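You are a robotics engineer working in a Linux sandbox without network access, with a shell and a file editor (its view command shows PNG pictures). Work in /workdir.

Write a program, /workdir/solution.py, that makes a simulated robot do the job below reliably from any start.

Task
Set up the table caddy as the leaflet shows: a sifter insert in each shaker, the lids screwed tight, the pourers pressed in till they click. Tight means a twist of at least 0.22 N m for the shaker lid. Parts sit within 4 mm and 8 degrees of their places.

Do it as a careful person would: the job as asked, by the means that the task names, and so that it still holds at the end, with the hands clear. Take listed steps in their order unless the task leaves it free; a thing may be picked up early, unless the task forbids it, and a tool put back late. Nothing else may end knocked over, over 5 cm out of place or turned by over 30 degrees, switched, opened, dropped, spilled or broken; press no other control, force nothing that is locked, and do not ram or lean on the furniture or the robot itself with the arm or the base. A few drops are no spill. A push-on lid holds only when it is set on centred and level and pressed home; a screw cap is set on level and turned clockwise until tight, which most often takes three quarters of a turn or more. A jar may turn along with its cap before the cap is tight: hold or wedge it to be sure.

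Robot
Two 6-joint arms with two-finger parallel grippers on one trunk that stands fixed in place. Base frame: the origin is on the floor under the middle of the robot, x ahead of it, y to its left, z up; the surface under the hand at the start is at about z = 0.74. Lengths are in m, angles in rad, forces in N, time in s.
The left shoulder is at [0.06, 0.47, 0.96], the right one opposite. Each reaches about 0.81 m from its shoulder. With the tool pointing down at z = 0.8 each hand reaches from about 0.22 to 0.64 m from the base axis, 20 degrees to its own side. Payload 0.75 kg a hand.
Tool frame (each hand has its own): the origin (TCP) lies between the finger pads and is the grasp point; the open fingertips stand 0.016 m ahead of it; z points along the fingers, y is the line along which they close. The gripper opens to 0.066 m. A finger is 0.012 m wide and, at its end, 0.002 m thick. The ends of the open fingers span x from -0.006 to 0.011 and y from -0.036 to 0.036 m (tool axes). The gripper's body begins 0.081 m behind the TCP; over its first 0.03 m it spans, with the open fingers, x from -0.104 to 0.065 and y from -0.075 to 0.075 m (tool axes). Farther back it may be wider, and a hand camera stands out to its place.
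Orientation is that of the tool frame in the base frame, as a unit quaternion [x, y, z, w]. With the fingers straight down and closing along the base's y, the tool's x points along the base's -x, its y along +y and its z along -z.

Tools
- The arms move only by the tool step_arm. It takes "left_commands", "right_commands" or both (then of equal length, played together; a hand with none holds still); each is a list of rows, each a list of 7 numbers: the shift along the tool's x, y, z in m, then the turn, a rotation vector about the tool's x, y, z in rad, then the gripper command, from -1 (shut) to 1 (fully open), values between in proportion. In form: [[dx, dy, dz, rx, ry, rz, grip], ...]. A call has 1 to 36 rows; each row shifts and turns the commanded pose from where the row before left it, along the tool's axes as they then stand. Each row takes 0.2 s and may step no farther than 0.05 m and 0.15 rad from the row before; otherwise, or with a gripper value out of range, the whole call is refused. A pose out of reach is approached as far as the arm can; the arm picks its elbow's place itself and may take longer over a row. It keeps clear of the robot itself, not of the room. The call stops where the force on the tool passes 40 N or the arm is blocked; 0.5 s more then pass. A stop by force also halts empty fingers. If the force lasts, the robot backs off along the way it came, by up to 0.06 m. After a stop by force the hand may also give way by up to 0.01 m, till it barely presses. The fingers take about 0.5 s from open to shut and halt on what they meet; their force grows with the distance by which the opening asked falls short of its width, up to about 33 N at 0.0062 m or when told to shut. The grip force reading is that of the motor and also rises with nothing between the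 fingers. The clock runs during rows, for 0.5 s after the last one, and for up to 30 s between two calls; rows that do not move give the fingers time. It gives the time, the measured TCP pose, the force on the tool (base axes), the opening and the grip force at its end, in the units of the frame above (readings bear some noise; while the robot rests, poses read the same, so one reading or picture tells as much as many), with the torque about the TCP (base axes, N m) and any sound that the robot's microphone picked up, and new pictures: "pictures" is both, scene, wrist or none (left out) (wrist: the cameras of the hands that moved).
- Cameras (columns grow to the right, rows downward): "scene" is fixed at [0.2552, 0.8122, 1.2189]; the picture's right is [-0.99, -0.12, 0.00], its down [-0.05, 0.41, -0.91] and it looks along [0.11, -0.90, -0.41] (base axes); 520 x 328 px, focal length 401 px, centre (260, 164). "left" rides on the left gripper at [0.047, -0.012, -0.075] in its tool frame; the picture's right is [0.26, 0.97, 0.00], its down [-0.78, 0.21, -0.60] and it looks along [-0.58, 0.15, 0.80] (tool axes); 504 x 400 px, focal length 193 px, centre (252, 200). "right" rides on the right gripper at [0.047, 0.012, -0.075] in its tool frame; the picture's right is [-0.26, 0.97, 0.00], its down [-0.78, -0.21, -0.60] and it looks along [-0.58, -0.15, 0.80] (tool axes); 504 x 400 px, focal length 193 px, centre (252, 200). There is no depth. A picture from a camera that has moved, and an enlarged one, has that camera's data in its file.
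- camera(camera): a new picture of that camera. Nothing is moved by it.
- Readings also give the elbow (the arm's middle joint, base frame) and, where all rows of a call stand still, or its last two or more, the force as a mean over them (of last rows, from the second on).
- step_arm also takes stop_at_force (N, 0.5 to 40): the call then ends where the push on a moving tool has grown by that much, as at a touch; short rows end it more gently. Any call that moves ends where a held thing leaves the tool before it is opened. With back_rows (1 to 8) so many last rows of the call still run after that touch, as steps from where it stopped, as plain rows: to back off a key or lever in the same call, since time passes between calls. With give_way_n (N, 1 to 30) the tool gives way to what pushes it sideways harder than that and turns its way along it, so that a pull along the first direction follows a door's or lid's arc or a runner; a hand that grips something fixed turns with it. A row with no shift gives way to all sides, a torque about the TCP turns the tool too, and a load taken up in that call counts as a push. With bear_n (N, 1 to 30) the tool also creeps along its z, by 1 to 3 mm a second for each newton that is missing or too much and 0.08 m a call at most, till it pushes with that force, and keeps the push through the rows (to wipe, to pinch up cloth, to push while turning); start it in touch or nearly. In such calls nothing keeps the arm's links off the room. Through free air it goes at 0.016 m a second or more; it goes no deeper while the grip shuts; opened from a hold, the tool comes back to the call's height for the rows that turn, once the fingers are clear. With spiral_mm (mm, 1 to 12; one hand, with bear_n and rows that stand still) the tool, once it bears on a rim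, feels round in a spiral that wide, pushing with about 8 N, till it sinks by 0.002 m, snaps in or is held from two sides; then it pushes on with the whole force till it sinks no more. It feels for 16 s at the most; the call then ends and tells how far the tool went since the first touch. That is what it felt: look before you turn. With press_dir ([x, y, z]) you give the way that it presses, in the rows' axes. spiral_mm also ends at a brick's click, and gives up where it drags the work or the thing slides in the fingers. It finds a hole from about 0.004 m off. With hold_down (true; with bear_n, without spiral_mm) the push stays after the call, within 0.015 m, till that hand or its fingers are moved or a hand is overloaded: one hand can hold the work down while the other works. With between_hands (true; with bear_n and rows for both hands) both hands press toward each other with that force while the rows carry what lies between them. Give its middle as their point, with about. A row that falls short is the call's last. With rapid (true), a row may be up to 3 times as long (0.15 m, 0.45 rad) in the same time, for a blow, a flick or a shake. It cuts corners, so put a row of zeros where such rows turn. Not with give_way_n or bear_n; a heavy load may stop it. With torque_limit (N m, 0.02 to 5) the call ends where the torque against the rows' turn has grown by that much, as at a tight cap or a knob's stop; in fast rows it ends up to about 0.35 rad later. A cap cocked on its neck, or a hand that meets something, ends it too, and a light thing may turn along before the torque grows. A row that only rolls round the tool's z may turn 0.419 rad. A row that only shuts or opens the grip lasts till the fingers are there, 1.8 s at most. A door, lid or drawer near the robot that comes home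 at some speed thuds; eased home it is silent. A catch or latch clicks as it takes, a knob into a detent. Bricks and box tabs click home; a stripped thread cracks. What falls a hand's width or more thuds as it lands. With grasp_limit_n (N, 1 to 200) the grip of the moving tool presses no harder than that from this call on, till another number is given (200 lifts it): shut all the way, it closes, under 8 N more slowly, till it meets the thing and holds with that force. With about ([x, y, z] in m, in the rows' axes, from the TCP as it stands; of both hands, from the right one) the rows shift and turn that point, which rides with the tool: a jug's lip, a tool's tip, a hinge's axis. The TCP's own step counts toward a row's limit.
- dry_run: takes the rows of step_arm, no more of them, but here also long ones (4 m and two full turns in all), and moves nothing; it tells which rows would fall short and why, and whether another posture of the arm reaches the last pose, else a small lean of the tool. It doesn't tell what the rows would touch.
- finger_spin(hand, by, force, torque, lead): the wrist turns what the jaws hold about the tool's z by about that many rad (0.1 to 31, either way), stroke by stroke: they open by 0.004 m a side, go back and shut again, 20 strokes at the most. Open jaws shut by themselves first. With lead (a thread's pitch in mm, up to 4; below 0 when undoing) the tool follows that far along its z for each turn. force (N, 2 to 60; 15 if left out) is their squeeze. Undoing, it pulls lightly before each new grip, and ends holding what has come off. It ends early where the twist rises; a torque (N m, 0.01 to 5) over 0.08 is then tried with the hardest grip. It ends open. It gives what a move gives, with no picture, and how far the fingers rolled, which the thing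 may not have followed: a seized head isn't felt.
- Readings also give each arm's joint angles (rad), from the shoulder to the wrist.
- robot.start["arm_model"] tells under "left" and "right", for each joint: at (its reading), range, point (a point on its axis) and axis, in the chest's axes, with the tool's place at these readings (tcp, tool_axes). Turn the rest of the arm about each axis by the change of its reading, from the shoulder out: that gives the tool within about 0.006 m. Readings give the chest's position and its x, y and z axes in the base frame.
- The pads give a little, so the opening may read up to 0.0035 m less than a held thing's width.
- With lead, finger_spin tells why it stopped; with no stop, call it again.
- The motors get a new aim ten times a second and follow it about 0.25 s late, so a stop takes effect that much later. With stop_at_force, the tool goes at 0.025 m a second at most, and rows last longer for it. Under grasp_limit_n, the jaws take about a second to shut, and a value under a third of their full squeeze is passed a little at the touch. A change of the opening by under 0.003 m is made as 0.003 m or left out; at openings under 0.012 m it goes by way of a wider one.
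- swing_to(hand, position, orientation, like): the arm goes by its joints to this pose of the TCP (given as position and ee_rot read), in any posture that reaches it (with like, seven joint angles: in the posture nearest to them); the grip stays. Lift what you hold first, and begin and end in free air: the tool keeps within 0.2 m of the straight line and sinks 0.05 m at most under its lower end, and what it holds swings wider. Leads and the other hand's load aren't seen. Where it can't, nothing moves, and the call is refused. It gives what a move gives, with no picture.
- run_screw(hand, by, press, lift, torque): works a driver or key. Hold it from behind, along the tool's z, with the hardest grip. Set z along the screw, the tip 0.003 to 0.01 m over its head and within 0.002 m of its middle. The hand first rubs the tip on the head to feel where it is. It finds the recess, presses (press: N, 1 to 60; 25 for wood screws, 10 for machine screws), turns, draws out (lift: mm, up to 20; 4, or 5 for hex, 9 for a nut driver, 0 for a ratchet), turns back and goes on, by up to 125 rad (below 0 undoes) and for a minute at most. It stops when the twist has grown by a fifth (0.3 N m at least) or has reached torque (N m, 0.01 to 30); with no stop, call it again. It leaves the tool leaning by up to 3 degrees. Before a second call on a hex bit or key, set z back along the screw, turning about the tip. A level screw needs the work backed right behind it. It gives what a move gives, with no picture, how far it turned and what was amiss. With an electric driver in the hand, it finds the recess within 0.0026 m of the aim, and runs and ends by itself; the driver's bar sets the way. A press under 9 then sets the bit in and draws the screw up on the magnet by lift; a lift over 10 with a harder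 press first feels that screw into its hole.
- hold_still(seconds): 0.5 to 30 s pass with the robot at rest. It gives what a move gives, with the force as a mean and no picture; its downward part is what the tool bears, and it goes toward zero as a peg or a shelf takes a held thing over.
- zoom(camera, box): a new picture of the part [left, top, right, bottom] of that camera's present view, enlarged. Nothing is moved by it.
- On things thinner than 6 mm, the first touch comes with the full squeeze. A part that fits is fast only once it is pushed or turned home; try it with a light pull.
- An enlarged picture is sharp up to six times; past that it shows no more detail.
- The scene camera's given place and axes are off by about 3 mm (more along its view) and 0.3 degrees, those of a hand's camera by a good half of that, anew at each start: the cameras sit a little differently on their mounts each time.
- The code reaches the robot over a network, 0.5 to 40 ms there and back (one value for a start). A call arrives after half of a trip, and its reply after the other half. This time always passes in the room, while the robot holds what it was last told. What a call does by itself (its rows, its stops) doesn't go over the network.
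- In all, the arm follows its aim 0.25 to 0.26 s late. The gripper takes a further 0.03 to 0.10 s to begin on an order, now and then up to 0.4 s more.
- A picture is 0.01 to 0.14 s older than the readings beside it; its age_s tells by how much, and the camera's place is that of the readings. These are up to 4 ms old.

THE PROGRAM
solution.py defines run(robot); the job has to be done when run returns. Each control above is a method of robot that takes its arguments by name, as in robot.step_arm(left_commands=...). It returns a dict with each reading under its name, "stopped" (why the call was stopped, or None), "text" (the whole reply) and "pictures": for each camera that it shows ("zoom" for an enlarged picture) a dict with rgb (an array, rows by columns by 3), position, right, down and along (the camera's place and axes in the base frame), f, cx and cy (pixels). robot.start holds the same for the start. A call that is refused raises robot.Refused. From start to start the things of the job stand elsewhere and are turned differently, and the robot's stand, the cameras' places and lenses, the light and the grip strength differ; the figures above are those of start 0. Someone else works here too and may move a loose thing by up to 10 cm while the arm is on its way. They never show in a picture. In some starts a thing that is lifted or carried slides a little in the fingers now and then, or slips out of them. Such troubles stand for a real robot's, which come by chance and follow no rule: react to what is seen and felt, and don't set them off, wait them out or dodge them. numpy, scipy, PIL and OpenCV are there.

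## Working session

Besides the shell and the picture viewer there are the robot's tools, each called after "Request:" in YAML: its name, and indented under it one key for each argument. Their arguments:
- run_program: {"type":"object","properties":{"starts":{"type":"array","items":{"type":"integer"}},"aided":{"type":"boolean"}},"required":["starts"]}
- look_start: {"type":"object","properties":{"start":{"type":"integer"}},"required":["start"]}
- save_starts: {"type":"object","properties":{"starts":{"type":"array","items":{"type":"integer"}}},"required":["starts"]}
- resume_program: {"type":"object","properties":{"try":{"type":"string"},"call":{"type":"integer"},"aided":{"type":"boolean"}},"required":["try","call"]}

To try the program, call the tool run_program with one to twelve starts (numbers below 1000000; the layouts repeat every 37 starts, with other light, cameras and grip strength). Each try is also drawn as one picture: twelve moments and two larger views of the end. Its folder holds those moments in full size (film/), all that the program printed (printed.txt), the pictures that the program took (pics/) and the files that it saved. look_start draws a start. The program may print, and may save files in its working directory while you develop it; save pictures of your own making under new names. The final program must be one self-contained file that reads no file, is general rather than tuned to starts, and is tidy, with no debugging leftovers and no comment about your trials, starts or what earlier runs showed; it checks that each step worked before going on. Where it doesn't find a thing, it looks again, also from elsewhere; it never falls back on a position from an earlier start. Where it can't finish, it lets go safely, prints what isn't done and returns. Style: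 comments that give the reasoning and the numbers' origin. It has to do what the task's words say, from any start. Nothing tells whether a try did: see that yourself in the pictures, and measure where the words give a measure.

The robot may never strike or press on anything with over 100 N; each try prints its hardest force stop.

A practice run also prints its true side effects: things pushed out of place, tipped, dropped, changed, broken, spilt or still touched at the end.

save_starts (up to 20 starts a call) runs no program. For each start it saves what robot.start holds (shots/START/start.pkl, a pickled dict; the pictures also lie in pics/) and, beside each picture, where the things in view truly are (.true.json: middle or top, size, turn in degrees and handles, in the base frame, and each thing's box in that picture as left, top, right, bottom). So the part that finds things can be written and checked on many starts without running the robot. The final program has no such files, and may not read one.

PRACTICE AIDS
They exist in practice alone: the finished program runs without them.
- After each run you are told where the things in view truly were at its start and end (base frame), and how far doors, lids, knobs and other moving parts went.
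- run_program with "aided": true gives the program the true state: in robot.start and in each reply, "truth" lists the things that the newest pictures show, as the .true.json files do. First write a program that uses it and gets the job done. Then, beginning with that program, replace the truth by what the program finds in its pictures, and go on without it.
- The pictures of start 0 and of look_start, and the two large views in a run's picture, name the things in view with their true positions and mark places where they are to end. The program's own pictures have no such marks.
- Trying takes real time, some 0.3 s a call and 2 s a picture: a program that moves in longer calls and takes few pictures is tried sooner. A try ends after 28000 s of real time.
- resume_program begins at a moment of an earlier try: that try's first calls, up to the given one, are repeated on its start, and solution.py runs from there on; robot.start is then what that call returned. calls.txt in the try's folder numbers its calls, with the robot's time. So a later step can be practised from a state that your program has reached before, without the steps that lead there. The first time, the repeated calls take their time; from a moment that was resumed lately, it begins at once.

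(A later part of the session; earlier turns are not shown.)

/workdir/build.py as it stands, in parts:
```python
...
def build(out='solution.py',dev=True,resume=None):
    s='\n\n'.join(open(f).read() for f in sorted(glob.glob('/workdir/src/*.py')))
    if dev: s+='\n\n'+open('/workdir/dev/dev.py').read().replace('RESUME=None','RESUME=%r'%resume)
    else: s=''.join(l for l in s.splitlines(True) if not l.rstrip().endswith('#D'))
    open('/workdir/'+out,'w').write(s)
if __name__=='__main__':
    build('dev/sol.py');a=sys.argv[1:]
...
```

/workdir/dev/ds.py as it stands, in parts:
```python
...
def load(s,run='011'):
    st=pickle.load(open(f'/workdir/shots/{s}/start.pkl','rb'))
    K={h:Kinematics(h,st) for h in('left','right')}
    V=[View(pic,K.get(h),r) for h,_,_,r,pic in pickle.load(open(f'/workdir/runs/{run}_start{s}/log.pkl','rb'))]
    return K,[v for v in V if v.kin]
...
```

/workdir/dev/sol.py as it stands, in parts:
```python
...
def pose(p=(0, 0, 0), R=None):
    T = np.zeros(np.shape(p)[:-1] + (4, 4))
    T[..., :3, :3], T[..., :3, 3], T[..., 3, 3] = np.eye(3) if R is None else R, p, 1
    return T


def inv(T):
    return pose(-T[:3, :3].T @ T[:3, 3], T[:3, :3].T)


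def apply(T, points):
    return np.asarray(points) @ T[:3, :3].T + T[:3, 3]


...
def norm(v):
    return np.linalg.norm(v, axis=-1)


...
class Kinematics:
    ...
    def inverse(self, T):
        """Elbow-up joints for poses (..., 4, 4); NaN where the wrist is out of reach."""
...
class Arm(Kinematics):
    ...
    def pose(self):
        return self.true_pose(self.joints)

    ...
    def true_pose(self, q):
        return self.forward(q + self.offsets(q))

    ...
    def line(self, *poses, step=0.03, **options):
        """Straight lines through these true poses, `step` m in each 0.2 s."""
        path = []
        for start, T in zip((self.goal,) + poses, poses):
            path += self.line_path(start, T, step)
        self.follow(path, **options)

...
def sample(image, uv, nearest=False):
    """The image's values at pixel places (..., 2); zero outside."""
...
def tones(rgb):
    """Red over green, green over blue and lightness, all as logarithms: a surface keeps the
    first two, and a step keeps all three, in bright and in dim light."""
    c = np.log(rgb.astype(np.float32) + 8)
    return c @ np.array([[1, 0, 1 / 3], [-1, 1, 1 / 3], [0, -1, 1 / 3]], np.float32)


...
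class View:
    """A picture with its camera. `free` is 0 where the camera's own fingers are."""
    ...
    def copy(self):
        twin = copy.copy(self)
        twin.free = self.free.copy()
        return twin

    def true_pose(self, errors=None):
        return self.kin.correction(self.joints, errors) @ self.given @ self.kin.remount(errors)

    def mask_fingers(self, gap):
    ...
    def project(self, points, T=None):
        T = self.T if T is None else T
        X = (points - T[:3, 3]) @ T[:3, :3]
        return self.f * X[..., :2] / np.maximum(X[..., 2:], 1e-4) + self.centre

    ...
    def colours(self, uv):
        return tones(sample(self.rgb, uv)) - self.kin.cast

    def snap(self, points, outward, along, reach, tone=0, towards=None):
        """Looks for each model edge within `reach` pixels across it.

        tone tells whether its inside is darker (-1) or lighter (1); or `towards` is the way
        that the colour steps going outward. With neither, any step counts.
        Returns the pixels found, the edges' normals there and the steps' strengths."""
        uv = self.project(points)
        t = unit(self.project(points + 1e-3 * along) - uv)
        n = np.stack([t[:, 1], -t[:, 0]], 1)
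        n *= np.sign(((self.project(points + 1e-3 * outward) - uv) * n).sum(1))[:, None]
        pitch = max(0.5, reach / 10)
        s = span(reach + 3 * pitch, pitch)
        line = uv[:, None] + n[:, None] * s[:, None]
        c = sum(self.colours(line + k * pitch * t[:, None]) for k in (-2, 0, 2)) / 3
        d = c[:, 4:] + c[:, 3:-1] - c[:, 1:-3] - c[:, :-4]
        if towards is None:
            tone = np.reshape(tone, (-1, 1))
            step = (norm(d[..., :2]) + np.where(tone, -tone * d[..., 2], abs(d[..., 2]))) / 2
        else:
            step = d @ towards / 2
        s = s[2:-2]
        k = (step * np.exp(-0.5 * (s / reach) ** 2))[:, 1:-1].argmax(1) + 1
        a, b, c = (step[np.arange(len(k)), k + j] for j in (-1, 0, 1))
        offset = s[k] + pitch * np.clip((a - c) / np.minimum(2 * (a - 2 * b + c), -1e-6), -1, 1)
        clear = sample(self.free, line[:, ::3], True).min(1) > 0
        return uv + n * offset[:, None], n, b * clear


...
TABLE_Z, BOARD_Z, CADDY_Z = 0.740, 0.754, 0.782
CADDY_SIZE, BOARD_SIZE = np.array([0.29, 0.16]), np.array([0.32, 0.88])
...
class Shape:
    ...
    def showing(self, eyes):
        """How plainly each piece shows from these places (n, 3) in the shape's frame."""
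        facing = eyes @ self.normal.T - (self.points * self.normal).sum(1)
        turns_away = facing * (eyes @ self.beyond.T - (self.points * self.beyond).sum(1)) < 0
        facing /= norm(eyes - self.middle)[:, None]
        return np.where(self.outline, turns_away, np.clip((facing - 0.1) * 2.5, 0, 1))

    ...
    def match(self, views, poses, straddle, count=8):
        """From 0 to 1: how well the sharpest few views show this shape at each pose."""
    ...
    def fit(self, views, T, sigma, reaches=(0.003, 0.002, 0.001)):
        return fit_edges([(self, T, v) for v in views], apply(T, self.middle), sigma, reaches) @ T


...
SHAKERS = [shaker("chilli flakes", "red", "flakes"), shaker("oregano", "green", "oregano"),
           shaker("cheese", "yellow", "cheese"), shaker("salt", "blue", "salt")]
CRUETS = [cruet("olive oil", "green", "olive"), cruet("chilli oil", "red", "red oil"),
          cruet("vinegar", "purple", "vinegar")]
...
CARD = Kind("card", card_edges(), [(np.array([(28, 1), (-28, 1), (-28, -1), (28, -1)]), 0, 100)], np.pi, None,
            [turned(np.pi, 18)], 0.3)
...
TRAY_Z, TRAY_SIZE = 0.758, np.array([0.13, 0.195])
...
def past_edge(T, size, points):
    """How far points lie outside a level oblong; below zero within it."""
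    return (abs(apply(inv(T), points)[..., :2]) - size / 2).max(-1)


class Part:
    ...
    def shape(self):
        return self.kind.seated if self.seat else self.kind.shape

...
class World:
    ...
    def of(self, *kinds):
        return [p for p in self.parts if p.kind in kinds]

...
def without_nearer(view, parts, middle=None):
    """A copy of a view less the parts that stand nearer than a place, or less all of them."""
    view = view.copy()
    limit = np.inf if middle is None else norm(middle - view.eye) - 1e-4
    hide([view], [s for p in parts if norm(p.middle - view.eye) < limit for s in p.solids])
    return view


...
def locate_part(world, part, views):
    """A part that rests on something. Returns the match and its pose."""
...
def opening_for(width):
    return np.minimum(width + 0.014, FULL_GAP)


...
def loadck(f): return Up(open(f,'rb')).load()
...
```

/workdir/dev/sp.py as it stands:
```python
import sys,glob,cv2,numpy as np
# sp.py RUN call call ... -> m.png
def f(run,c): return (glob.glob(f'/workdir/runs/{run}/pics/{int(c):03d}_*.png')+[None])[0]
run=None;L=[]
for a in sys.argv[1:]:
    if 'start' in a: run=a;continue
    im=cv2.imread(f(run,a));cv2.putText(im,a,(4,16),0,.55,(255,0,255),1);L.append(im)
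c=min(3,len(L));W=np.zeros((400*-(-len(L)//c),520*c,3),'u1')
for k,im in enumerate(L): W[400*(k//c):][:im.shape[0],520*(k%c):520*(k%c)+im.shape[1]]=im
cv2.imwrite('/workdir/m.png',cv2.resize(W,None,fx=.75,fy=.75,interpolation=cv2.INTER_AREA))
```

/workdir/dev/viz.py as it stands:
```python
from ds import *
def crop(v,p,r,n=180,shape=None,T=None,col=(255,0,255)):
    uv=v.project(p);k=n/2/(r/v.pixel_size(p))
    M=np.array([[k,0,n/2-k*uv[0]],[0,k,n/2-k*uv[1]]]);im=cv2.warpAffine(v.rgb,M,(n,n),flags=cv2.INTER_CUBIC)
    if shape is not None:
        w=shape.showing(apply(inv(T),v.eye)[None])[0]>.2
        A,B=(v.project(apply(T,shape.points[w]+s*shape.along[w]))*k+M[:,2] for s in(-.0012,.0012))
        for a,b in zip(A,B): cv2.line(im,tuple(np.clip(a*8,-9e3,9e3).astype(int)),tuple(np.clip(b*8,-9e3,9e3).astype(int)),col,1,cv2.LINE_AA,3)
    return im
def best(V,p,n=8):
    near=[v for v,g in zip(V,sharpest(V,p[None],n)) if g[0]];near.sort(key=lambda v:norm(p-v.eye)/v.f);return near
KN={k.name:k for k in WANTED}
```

View /workdir/m.png

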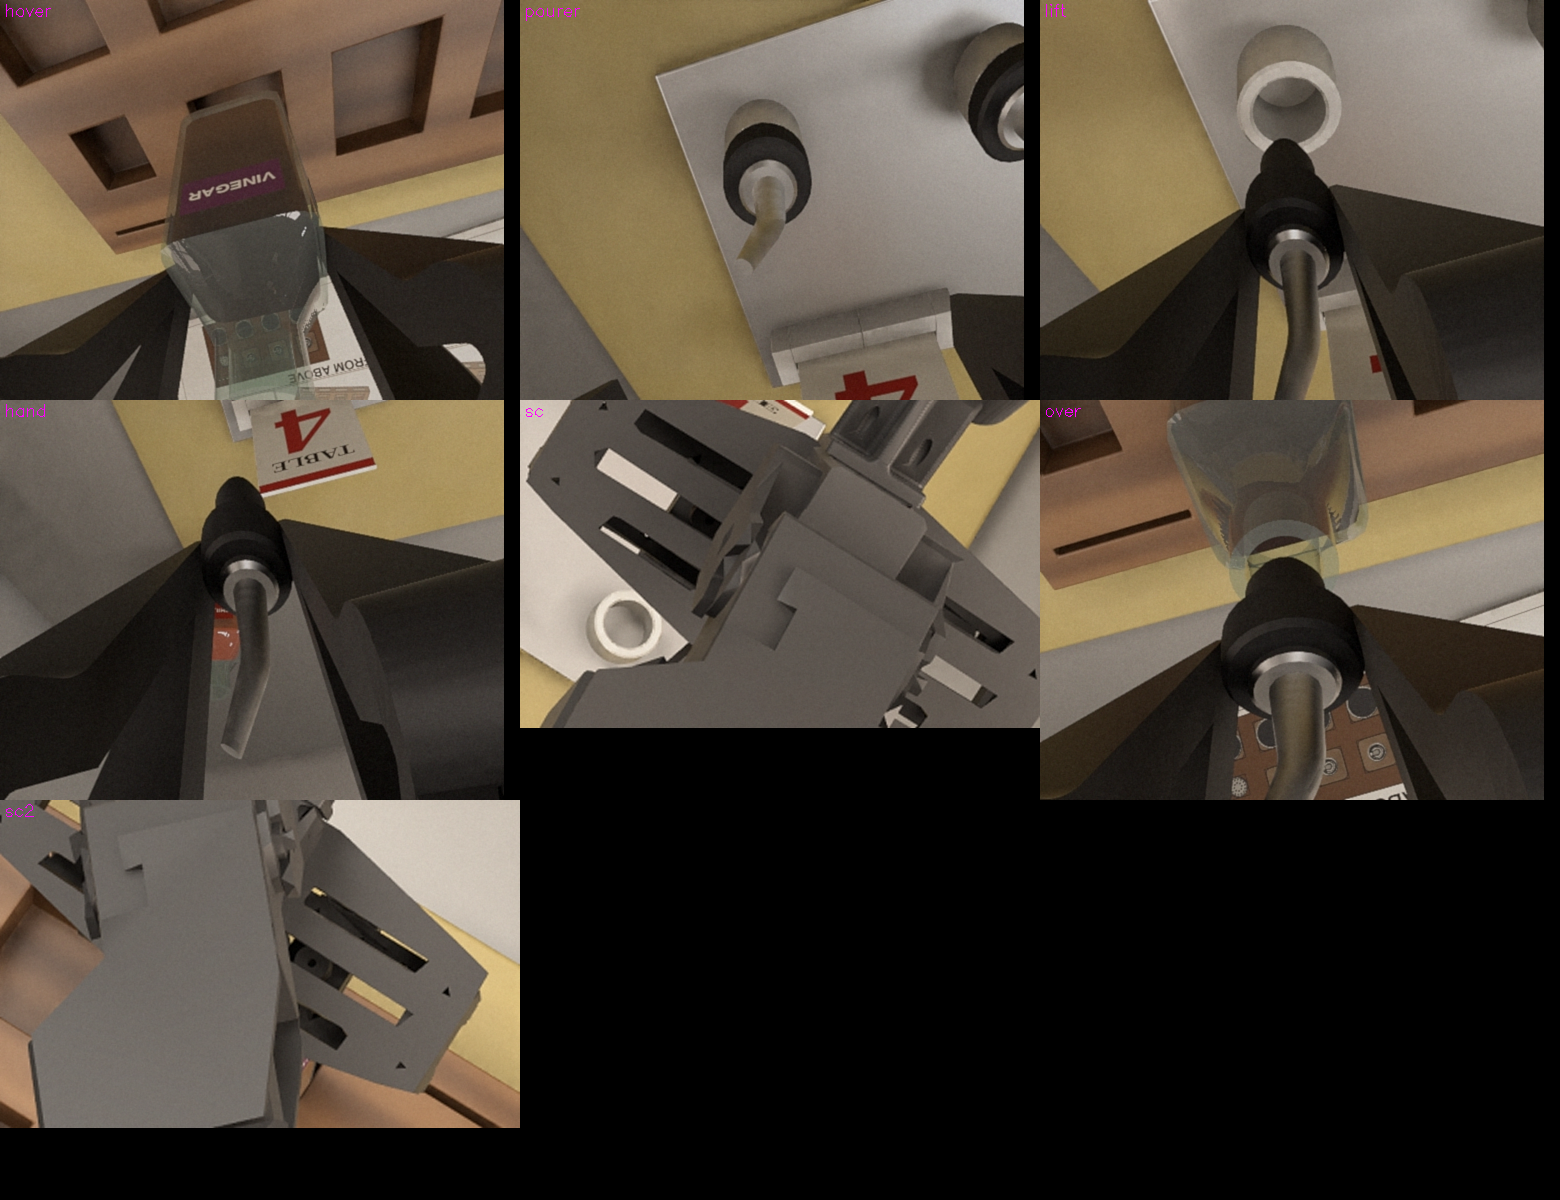

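```bash
cd /workdir; rm -f m.png; ls runs/037_start71/pics | head -12 | tr '\n' ' '; ls runs/037_start71/pics/*.png | wc -l; egrep -c "zoom|camera" runs/037_start71/calls.txt; python3 - <<'E'
s=open('dev/sp.py').read()
s=s.replace("def f(run,c): return (glob.glob(f'/workdir/runs/{run}/pics/{int(c):03d}_*.png')+[None])[0]","""def f(run,c):
    n=sum(1 for l in open(f'/workdir/runs/{run}/calls.txt') if l.split()[-1] in('zoom','camera') and int(l.split()[0])<=int(c))
    return glob.glob(f'/workdir/runs/{run}/pics/{n:03d}_*.png')[0]""")
open('dev/sp.py','w').write(s)
E
python3 dev/sp.py 037_start71 746 778 779 037_start73 269 409 498 499 037_start46 788 414
```

```text
000_left.json 000_left.png 000_right.json 000_right.png 000_scene.json 000_scene.png 007_left.json 007_left.png 008_zoom.json 008_zoom.png 009_zoom.json 009_zoom.png 1185
1182Traceback (most recent call last):
  File "/workdir/dev/sp.py", line 9, in <module>
    im=cv2.imread(f(run,a));cv2.putText(im,a,(4,16),0,.55,(255,0,255),1);L.append(im)
                  ~^^^^^^^
  File "/workdir/dev/sp.py", line 5, in f
    return glob.glob(f'/workdir/runs/{run}/pics/{n:03d}_*.png')[0]
           ~~~~~~~~~~~~~~~~~~~~~~~~~~~~~~~~~~~~~~~~~~~~~~~~~~~~^^^
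IndexError: list index out of range
```

View /workdir/m.png

```text
The path /workdir/m.png does not exist. Please provide a valid path.
```

```bash
cd /workdir; python3 - <<'E'
import re
s=open('dev/sp.py').read()
s=re.sub(r"    n=sum.*\n","    n=int(c)+1\n",s)
open('dev/sp.py','w').write(s)
E
python3 dev/sp.py 037_start71 746 778 779 037_start73 269 409 498 499 037_start46 788 414
```

```text
Traceback (most recent call last):
  File "/workdir/dev/sp.py", line 9, in <module>
    im=cv2.imread(f(run,a));cv2.putText(im,a,(4,16),0,.55,(255,0,255),1);L.append(im)
                  ~^^^^^^^
  File "/workdir/dev/sp.py", line 5, in f
    return glob.glob(f'/workdir/runs/{run}/pics/{n:03d}_*.png')[0]
           ~~~~~~~~~~~~~~~~~~~~~~~~~~~~~~~~~~~~~~~~~~~~~~~~~~~~^^^
IndexError: list index out of range
```

View /workdir/m.png

```text
The path /workdir/m.png does not exist. Please provide a valid path.
```

```bash
cd /workdir; ls runs/037_start71/pics | grep png | sort -n | sed -n '4,12p;95,110p' | tr '\n' ' '; egrep "zoom|camera" runs/037_start71/calls.txt | sed -n '1,9p;92,107p' | awk '{printf $1" "}'; echo;  ls runs/037_start71/pics | grep png | sort -n | tail -2; cat runs/037_start71/pics/008_zoom.json | head -c 700
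```

```text
007_left.png 008_zoom.png 009_zoom.png 012_left.png 013_zoom.png 014_zoom.png 018_left.png 019_zoom.png 020_zoom.png 174_zoom.png 175_zoom.png 179_right.png 180_zoom.png 181_zoom.png 186_zoom.png 189_zoom.png 200_zoom.png 201_left.png 214_left.png 215_zoom.png 219_zoom.png 222_zoom.png 233_zoom.png 234_left.png 247_left.png 6 7 8 11 12 13 16 17 18 158 159 162 163 164 168 171 180 181 193 194 197 200 210 211 223 
2978_zoom.png
2981_zoom.png
{"position": [0.4643, 0.2232, 1.1056], "right": [-0.9959, -0.0905, 0.0005], "down": [-0.0723, 0.7986, 0.5975], "along": [-0.0544, 0.5951, -0.8019], "f": 386.4, "cx": 504.0, "cy": 400.0, "age_s": 0.043}
```

```bash
cd /workdir; cat > dev/sp.py <<'E'
import sys,glob,cv2,numpy as np,os,functools
@functools.cache
def files(run):
    d='/workdir/runs/'+run;F=sorted((f for f in glob.glob(d+'/pics/*.png') if '/000_' not in f),key=lambda f:int(os.path.basename(f).split('_')[0]))
    C=[int(l.split()[0]) for l in open(d+'/calls.txt') if l.split()[-1] in('zoom','camera')]
    return dict(zip(C[len(C)-len(F):],F))
def tile(L,c=3,sc=.75):
    c=min(c,len(L));h,w=max(i.shape[0] for i in L),max(i.shape[1] for i in L)+6;W=np.zeros((h*-(-len(L)//c),w*c,3),'u1')
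    for k,im in enumerate(L): W[h*(k//c):][:im.shape[0],w*(k%c):w*(k%c)+im.shape[1]]=im
    cv2.imwrite('/workdir/m.png',cv2.resize(W,None,fx=sc,fy=sc,interpolation=cv2.INTER_AREA))
if __name__=='__main__':
    L=[]
    for a in sys.argv[1:]:
        if 'start' in a: run=a;continue
        im=cv2.imread(files(run)[int(a)]);cv2.putText(im,a,(4,16),0,.55,(255,0,255),1);L.append(im)
    tile(L)
E
python3 dev/sp.py 037_start71 746 778 779 037_start73 269 409 498 499 037_start46 788 414 && echo ok
```

```text
ok
```

View /workdir/m.png

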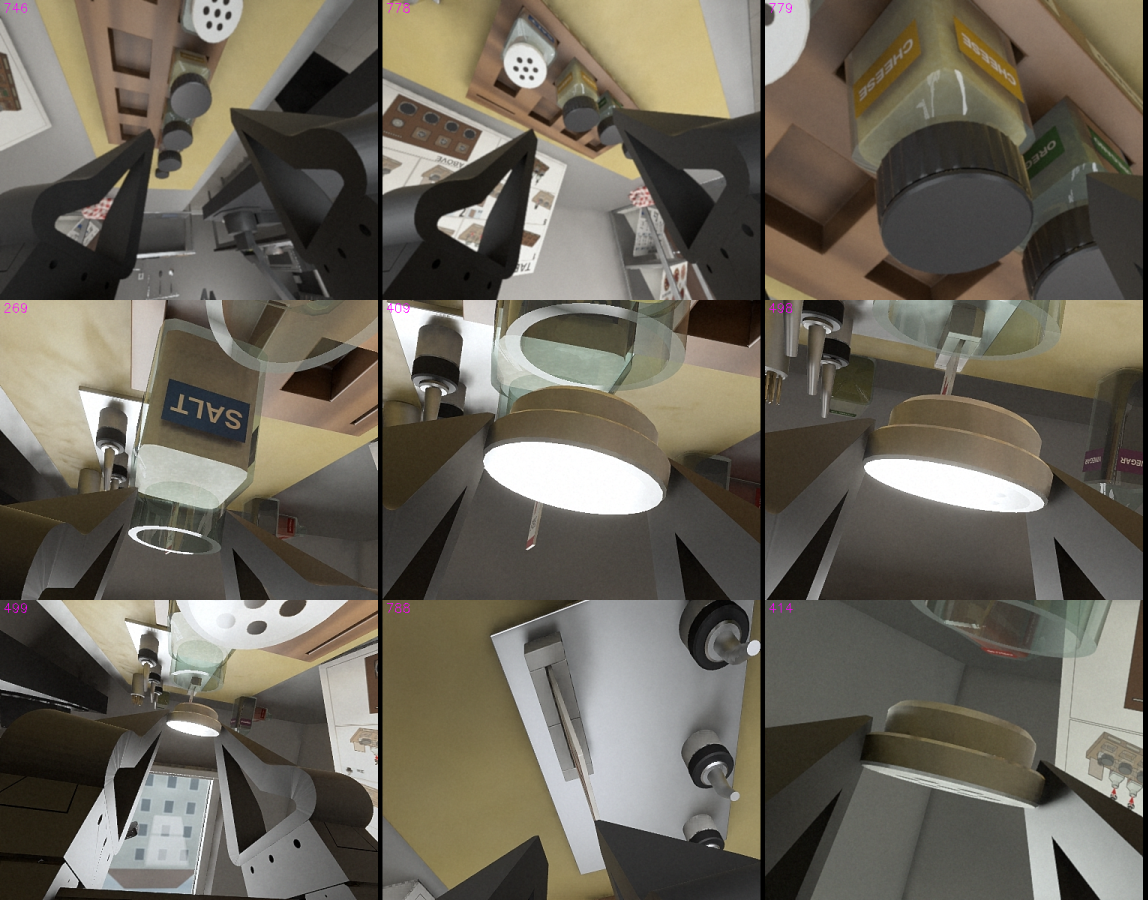

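```bash
cd /workdir
python3 - <<'E'
def sub(f,a,b,n=1):
    s=open('/workdir/src/'+f).read();assert a in s,(f,a);open('/workdir/src/'+f,'w').write(s.replace(a,b,n))
sub('30_views.py','''        c = sum(self.colours(line + k * pitch * t[:, None]) for k in (-2, 0, 2)) / 3
        d = c[:, 4:] + c[:, 3:-1] - c[:, 1:-3] - c[:, :-4]
''','''        rgb = sum(np.float32(sample(self.rgb, line + k * pitch * t[:, None])) for k in (-2, 0, 2)) / 3
        d, plain = (c[:, 4:] + c[:, 3:-1] - c[:, 1:-3] - c[:, :-4] for c in (tones(rgb), rgb))
''')
sub('30_views.py','''        a, b, c = (step[np.arange(len(k)), k + j] for j in (-1, 0, 1))
''','''        strength = step[np.arange(len(k)), k]
        # Logarithms draw a blurred edge towards its dark side, so the plain values place it.
        plain = (plain * plain[np.arange(len(k)), k][:, None]).sum(-1)
        k = np.where(abs(s - s[k][:, None]) < 1.2 + pitch, plain, -1)[:, 1:-1].argmax(1) + 1
        a, b, c = (plain[np.arange(len(k)), k + j] for j in (-1, 0, 1))
''')
sub('30_views.py','n, b * clear','n, strength * clear')
E
cat > dev/rp.py <<'E'
from viz import *
import sol,os,re
from sp import files,tile
def ck(run,c):
    n=max(int(f) for f in os.listdir(f'/workdir/runs/{run}/ck') if int(f)<c);return loadck(f'/workdir/runs/{run}/ck/{n}')
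def vw(run,c,arm,gap):
    f=files(run)[c];p=json.load(open(f[:-3]+'json'));p['rgb']=np.array(Image.open(f).convert('RGB'))
    v=View(p);v.kin=arm;v.joints=arm.inverse(v.given@inv(arm.mount));v.T=v.true_pose();v.mask_fingers(gap);v.tool=arm.true_pose(v.joints);return v
def legs(run):
    out=[]
    for l in open(f'/workdir/runs/{run}/log.txt'):
        w=l.split()
        if len(w)>2 and w[2]=='LEG':
            m=re.match(r'(\d+) \S+ LEG (.*) (left|right) (\S+) (\S+) (\S+) (\S+) \[(.*?)\] (.*) \[(.*)\]',l);g=m.groups()
            out.append(dict(c=int(g[0]),kind=KN[g[1]],arm=g[2],w=float(g[4]),z=float(g[5]),lean=float(g[6]),p=np.array(g[7].split(),float),seat=g[8],ev=[]))
        elif out and len(w)>2 and w[0].isdigit(): out[-1]['ev'].append((int(w[0]),w[2],l))
    return out
def over(v,shape,T,col=(255,0,255)):
    im=v.rgb.copy();w=shape.showing(apply(inv(T),v.eye)[None])[0]>.2
    A,B=(v.project(apply(T,shape.points[w]+s*shape.along[w])) for s in(-.001,.001))
    for a,b in zip(A,B): cv2.line(im,tuple(np.clip(a*8,-9e3,9e3).astype(int)),tuple(np.clip(b*8,-9e3,9e3).astype(int)),col,1,cv2.LINE_AA,3)
    return im[...,::-1].copy()
E
cat > dev/t15.py <<'E'
from rp import *
S={}
for run in sys.argv[1:]:
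  for L in legs(run):
    job=ck(run,L['c']+1);W=job.world;arm=job.arms[L['arm']=='right'];p=min(W.of(L['kind']),key=lambda p:norm(p.middle-L['p']))
    if p.kind is CARD or p.pose[2,2]<.99: continue
    cs=[c for c,t,l in L['ev'] if t=='confirm'][:2]
    for i,c in enumerate(cs):
        v=vw(run,c,arm,opening_for(L['w']))
        m,T=locate_part(W,p,[v])
        if m<.4: continue
        T=p.kind.shape.fit([without_nearer(v,W.parts,p.middle)],T,[.01,.01,.01,1e-4,1e-4,.03 if p.kind.period else 1e-4],(.002,.001,.001))
        z0=TRAY_Z if past_edge(W.tray,TRAY_SIZE,T[:3,3])<0 else BOARD_Z if past_edge(W.board,BOARD_SIZE,T[:3,3])<0 else TABLE_Z
        k='shaker' if p.kind in SHAKERS else 'cruet' if p.kind in CRUETS else p.kind.name
        S.setdefault((k,i),[]).append((T[2,3]-z0)*1e3)
for k in sorted(S): print(k,len(S[k]),'%.1f +-%.1f'%(np.median(S[k]),np.std(S[k])),np.round(S[k][:12],1))
E
cd dev; export OMP_NUM_THREADS=1 OPENBLAS_NUM_THREADS=1; python3 t15.py 037_start46 037_start71 037_start73
```

```text
('cruet', 0) 8 -0.1 +-2.3 [ 1.3 -0.2 -0.  -1.1  6.7  0.5 -0.3 -0.3]
('cruet', 1) 8 0.8 +-1.9 [ 2.8 -0.1  2.7  0.4  5.7  1.2  0.   0.4]
('insert', 0) 12 3.3 +-1.3 [3.3 3.3 1.  1.6 5.8 3.6 3.5 1.4 1.  2.7 3.5 3.6]
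('insert', 1) 13 1.8 +-1.4 [ 2.5  2.4  0.9 -0.4  0.4  4.8  2.7  1.6  0.4  0.1  1.8  2.3]
('lid', 0) 18 -3.9 +-3.6 [-3.1 11.7 -3.9 -0.6 -3.9 -4.2 -3.6 -3.5 -3.  -4.3 -4.3 -4.8]
('lid', 1) 15 -3.0 +-4.0 [-1.8 12.8 -3.1  0.  -2.5 -3.2 -2.3 -3.5 -3.6 -3.9 -3.  -3.6]
('pourer', 0) 48 11.8 +-4.0 [ 6.9  5.8 12.9  5.4 13.1  4.5 14.3 13.1  6.4 14.1 14.8 10. ]
('pourer', 1) 44 9.8 +-3.5 [ 4.2  4.4 10.3  5.1 10.3  4.1 10.  10.2  3.8  9.7 10.8  7. ]
('shaker', 0) 11 -1.1 +-0.7 [-0.6 -1.1 -1.9 -2.4 -1.3  0.3 -1.2 -0.8 -1.  -1.5 -0.9]
('shaker', 1) 11 -0.2 +-0.9 [-0.   0.2 -1.1 -2.1 -1.2  1.6 -0.6  0.1  0.2 -0.3 -0.2]
('toothpicks', 0) 1 -0.3 +-0.0 [-0.3]
('toothpicks', 1) 1 -0.2 +-0.0 [-0.2]
```

```bash
cd /workdir; wc -l src/*; cat build.py
```

```text
   114 src/10_geometry.py
    80 src/20_kinematics.py
   156 src/25_arm.py
   142 src/30_views.py
   162 src/40_calibration.py
   254 src/50_shapes.py
    70 src/55_kinds.py
   151 src/58_world.py
   144 src/60_finding.py
    62 src/61_watching.py
   136 src/62_hand.py
    57 src/63_routes.py
   166 src/64_planning.py
   363 src/70_job.py
  2057 total
import glob,sys,re
def build(out='solution.py',dev=True,resume=None):
    s='\n\n'.join(open(f).read() for f in sorted(glob.glob('/workdir/src/*.py')))
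    if dev: s+='\n\n'+open('/workdir/dev/dev.py').read().replace('RESUME=None','RESUME=%r'%resume)
    else: s=''.join(l for l in s.splitlines(True) if not l.rstrip().endswith('#D'))
    open('/workdir/'+out,'w').write(s)
if __name__=='__main__':
    build('dev/sol.py');a=sys.argv[1:]
    build('solution.py',a!=['final'],a[0] if a else None)
```

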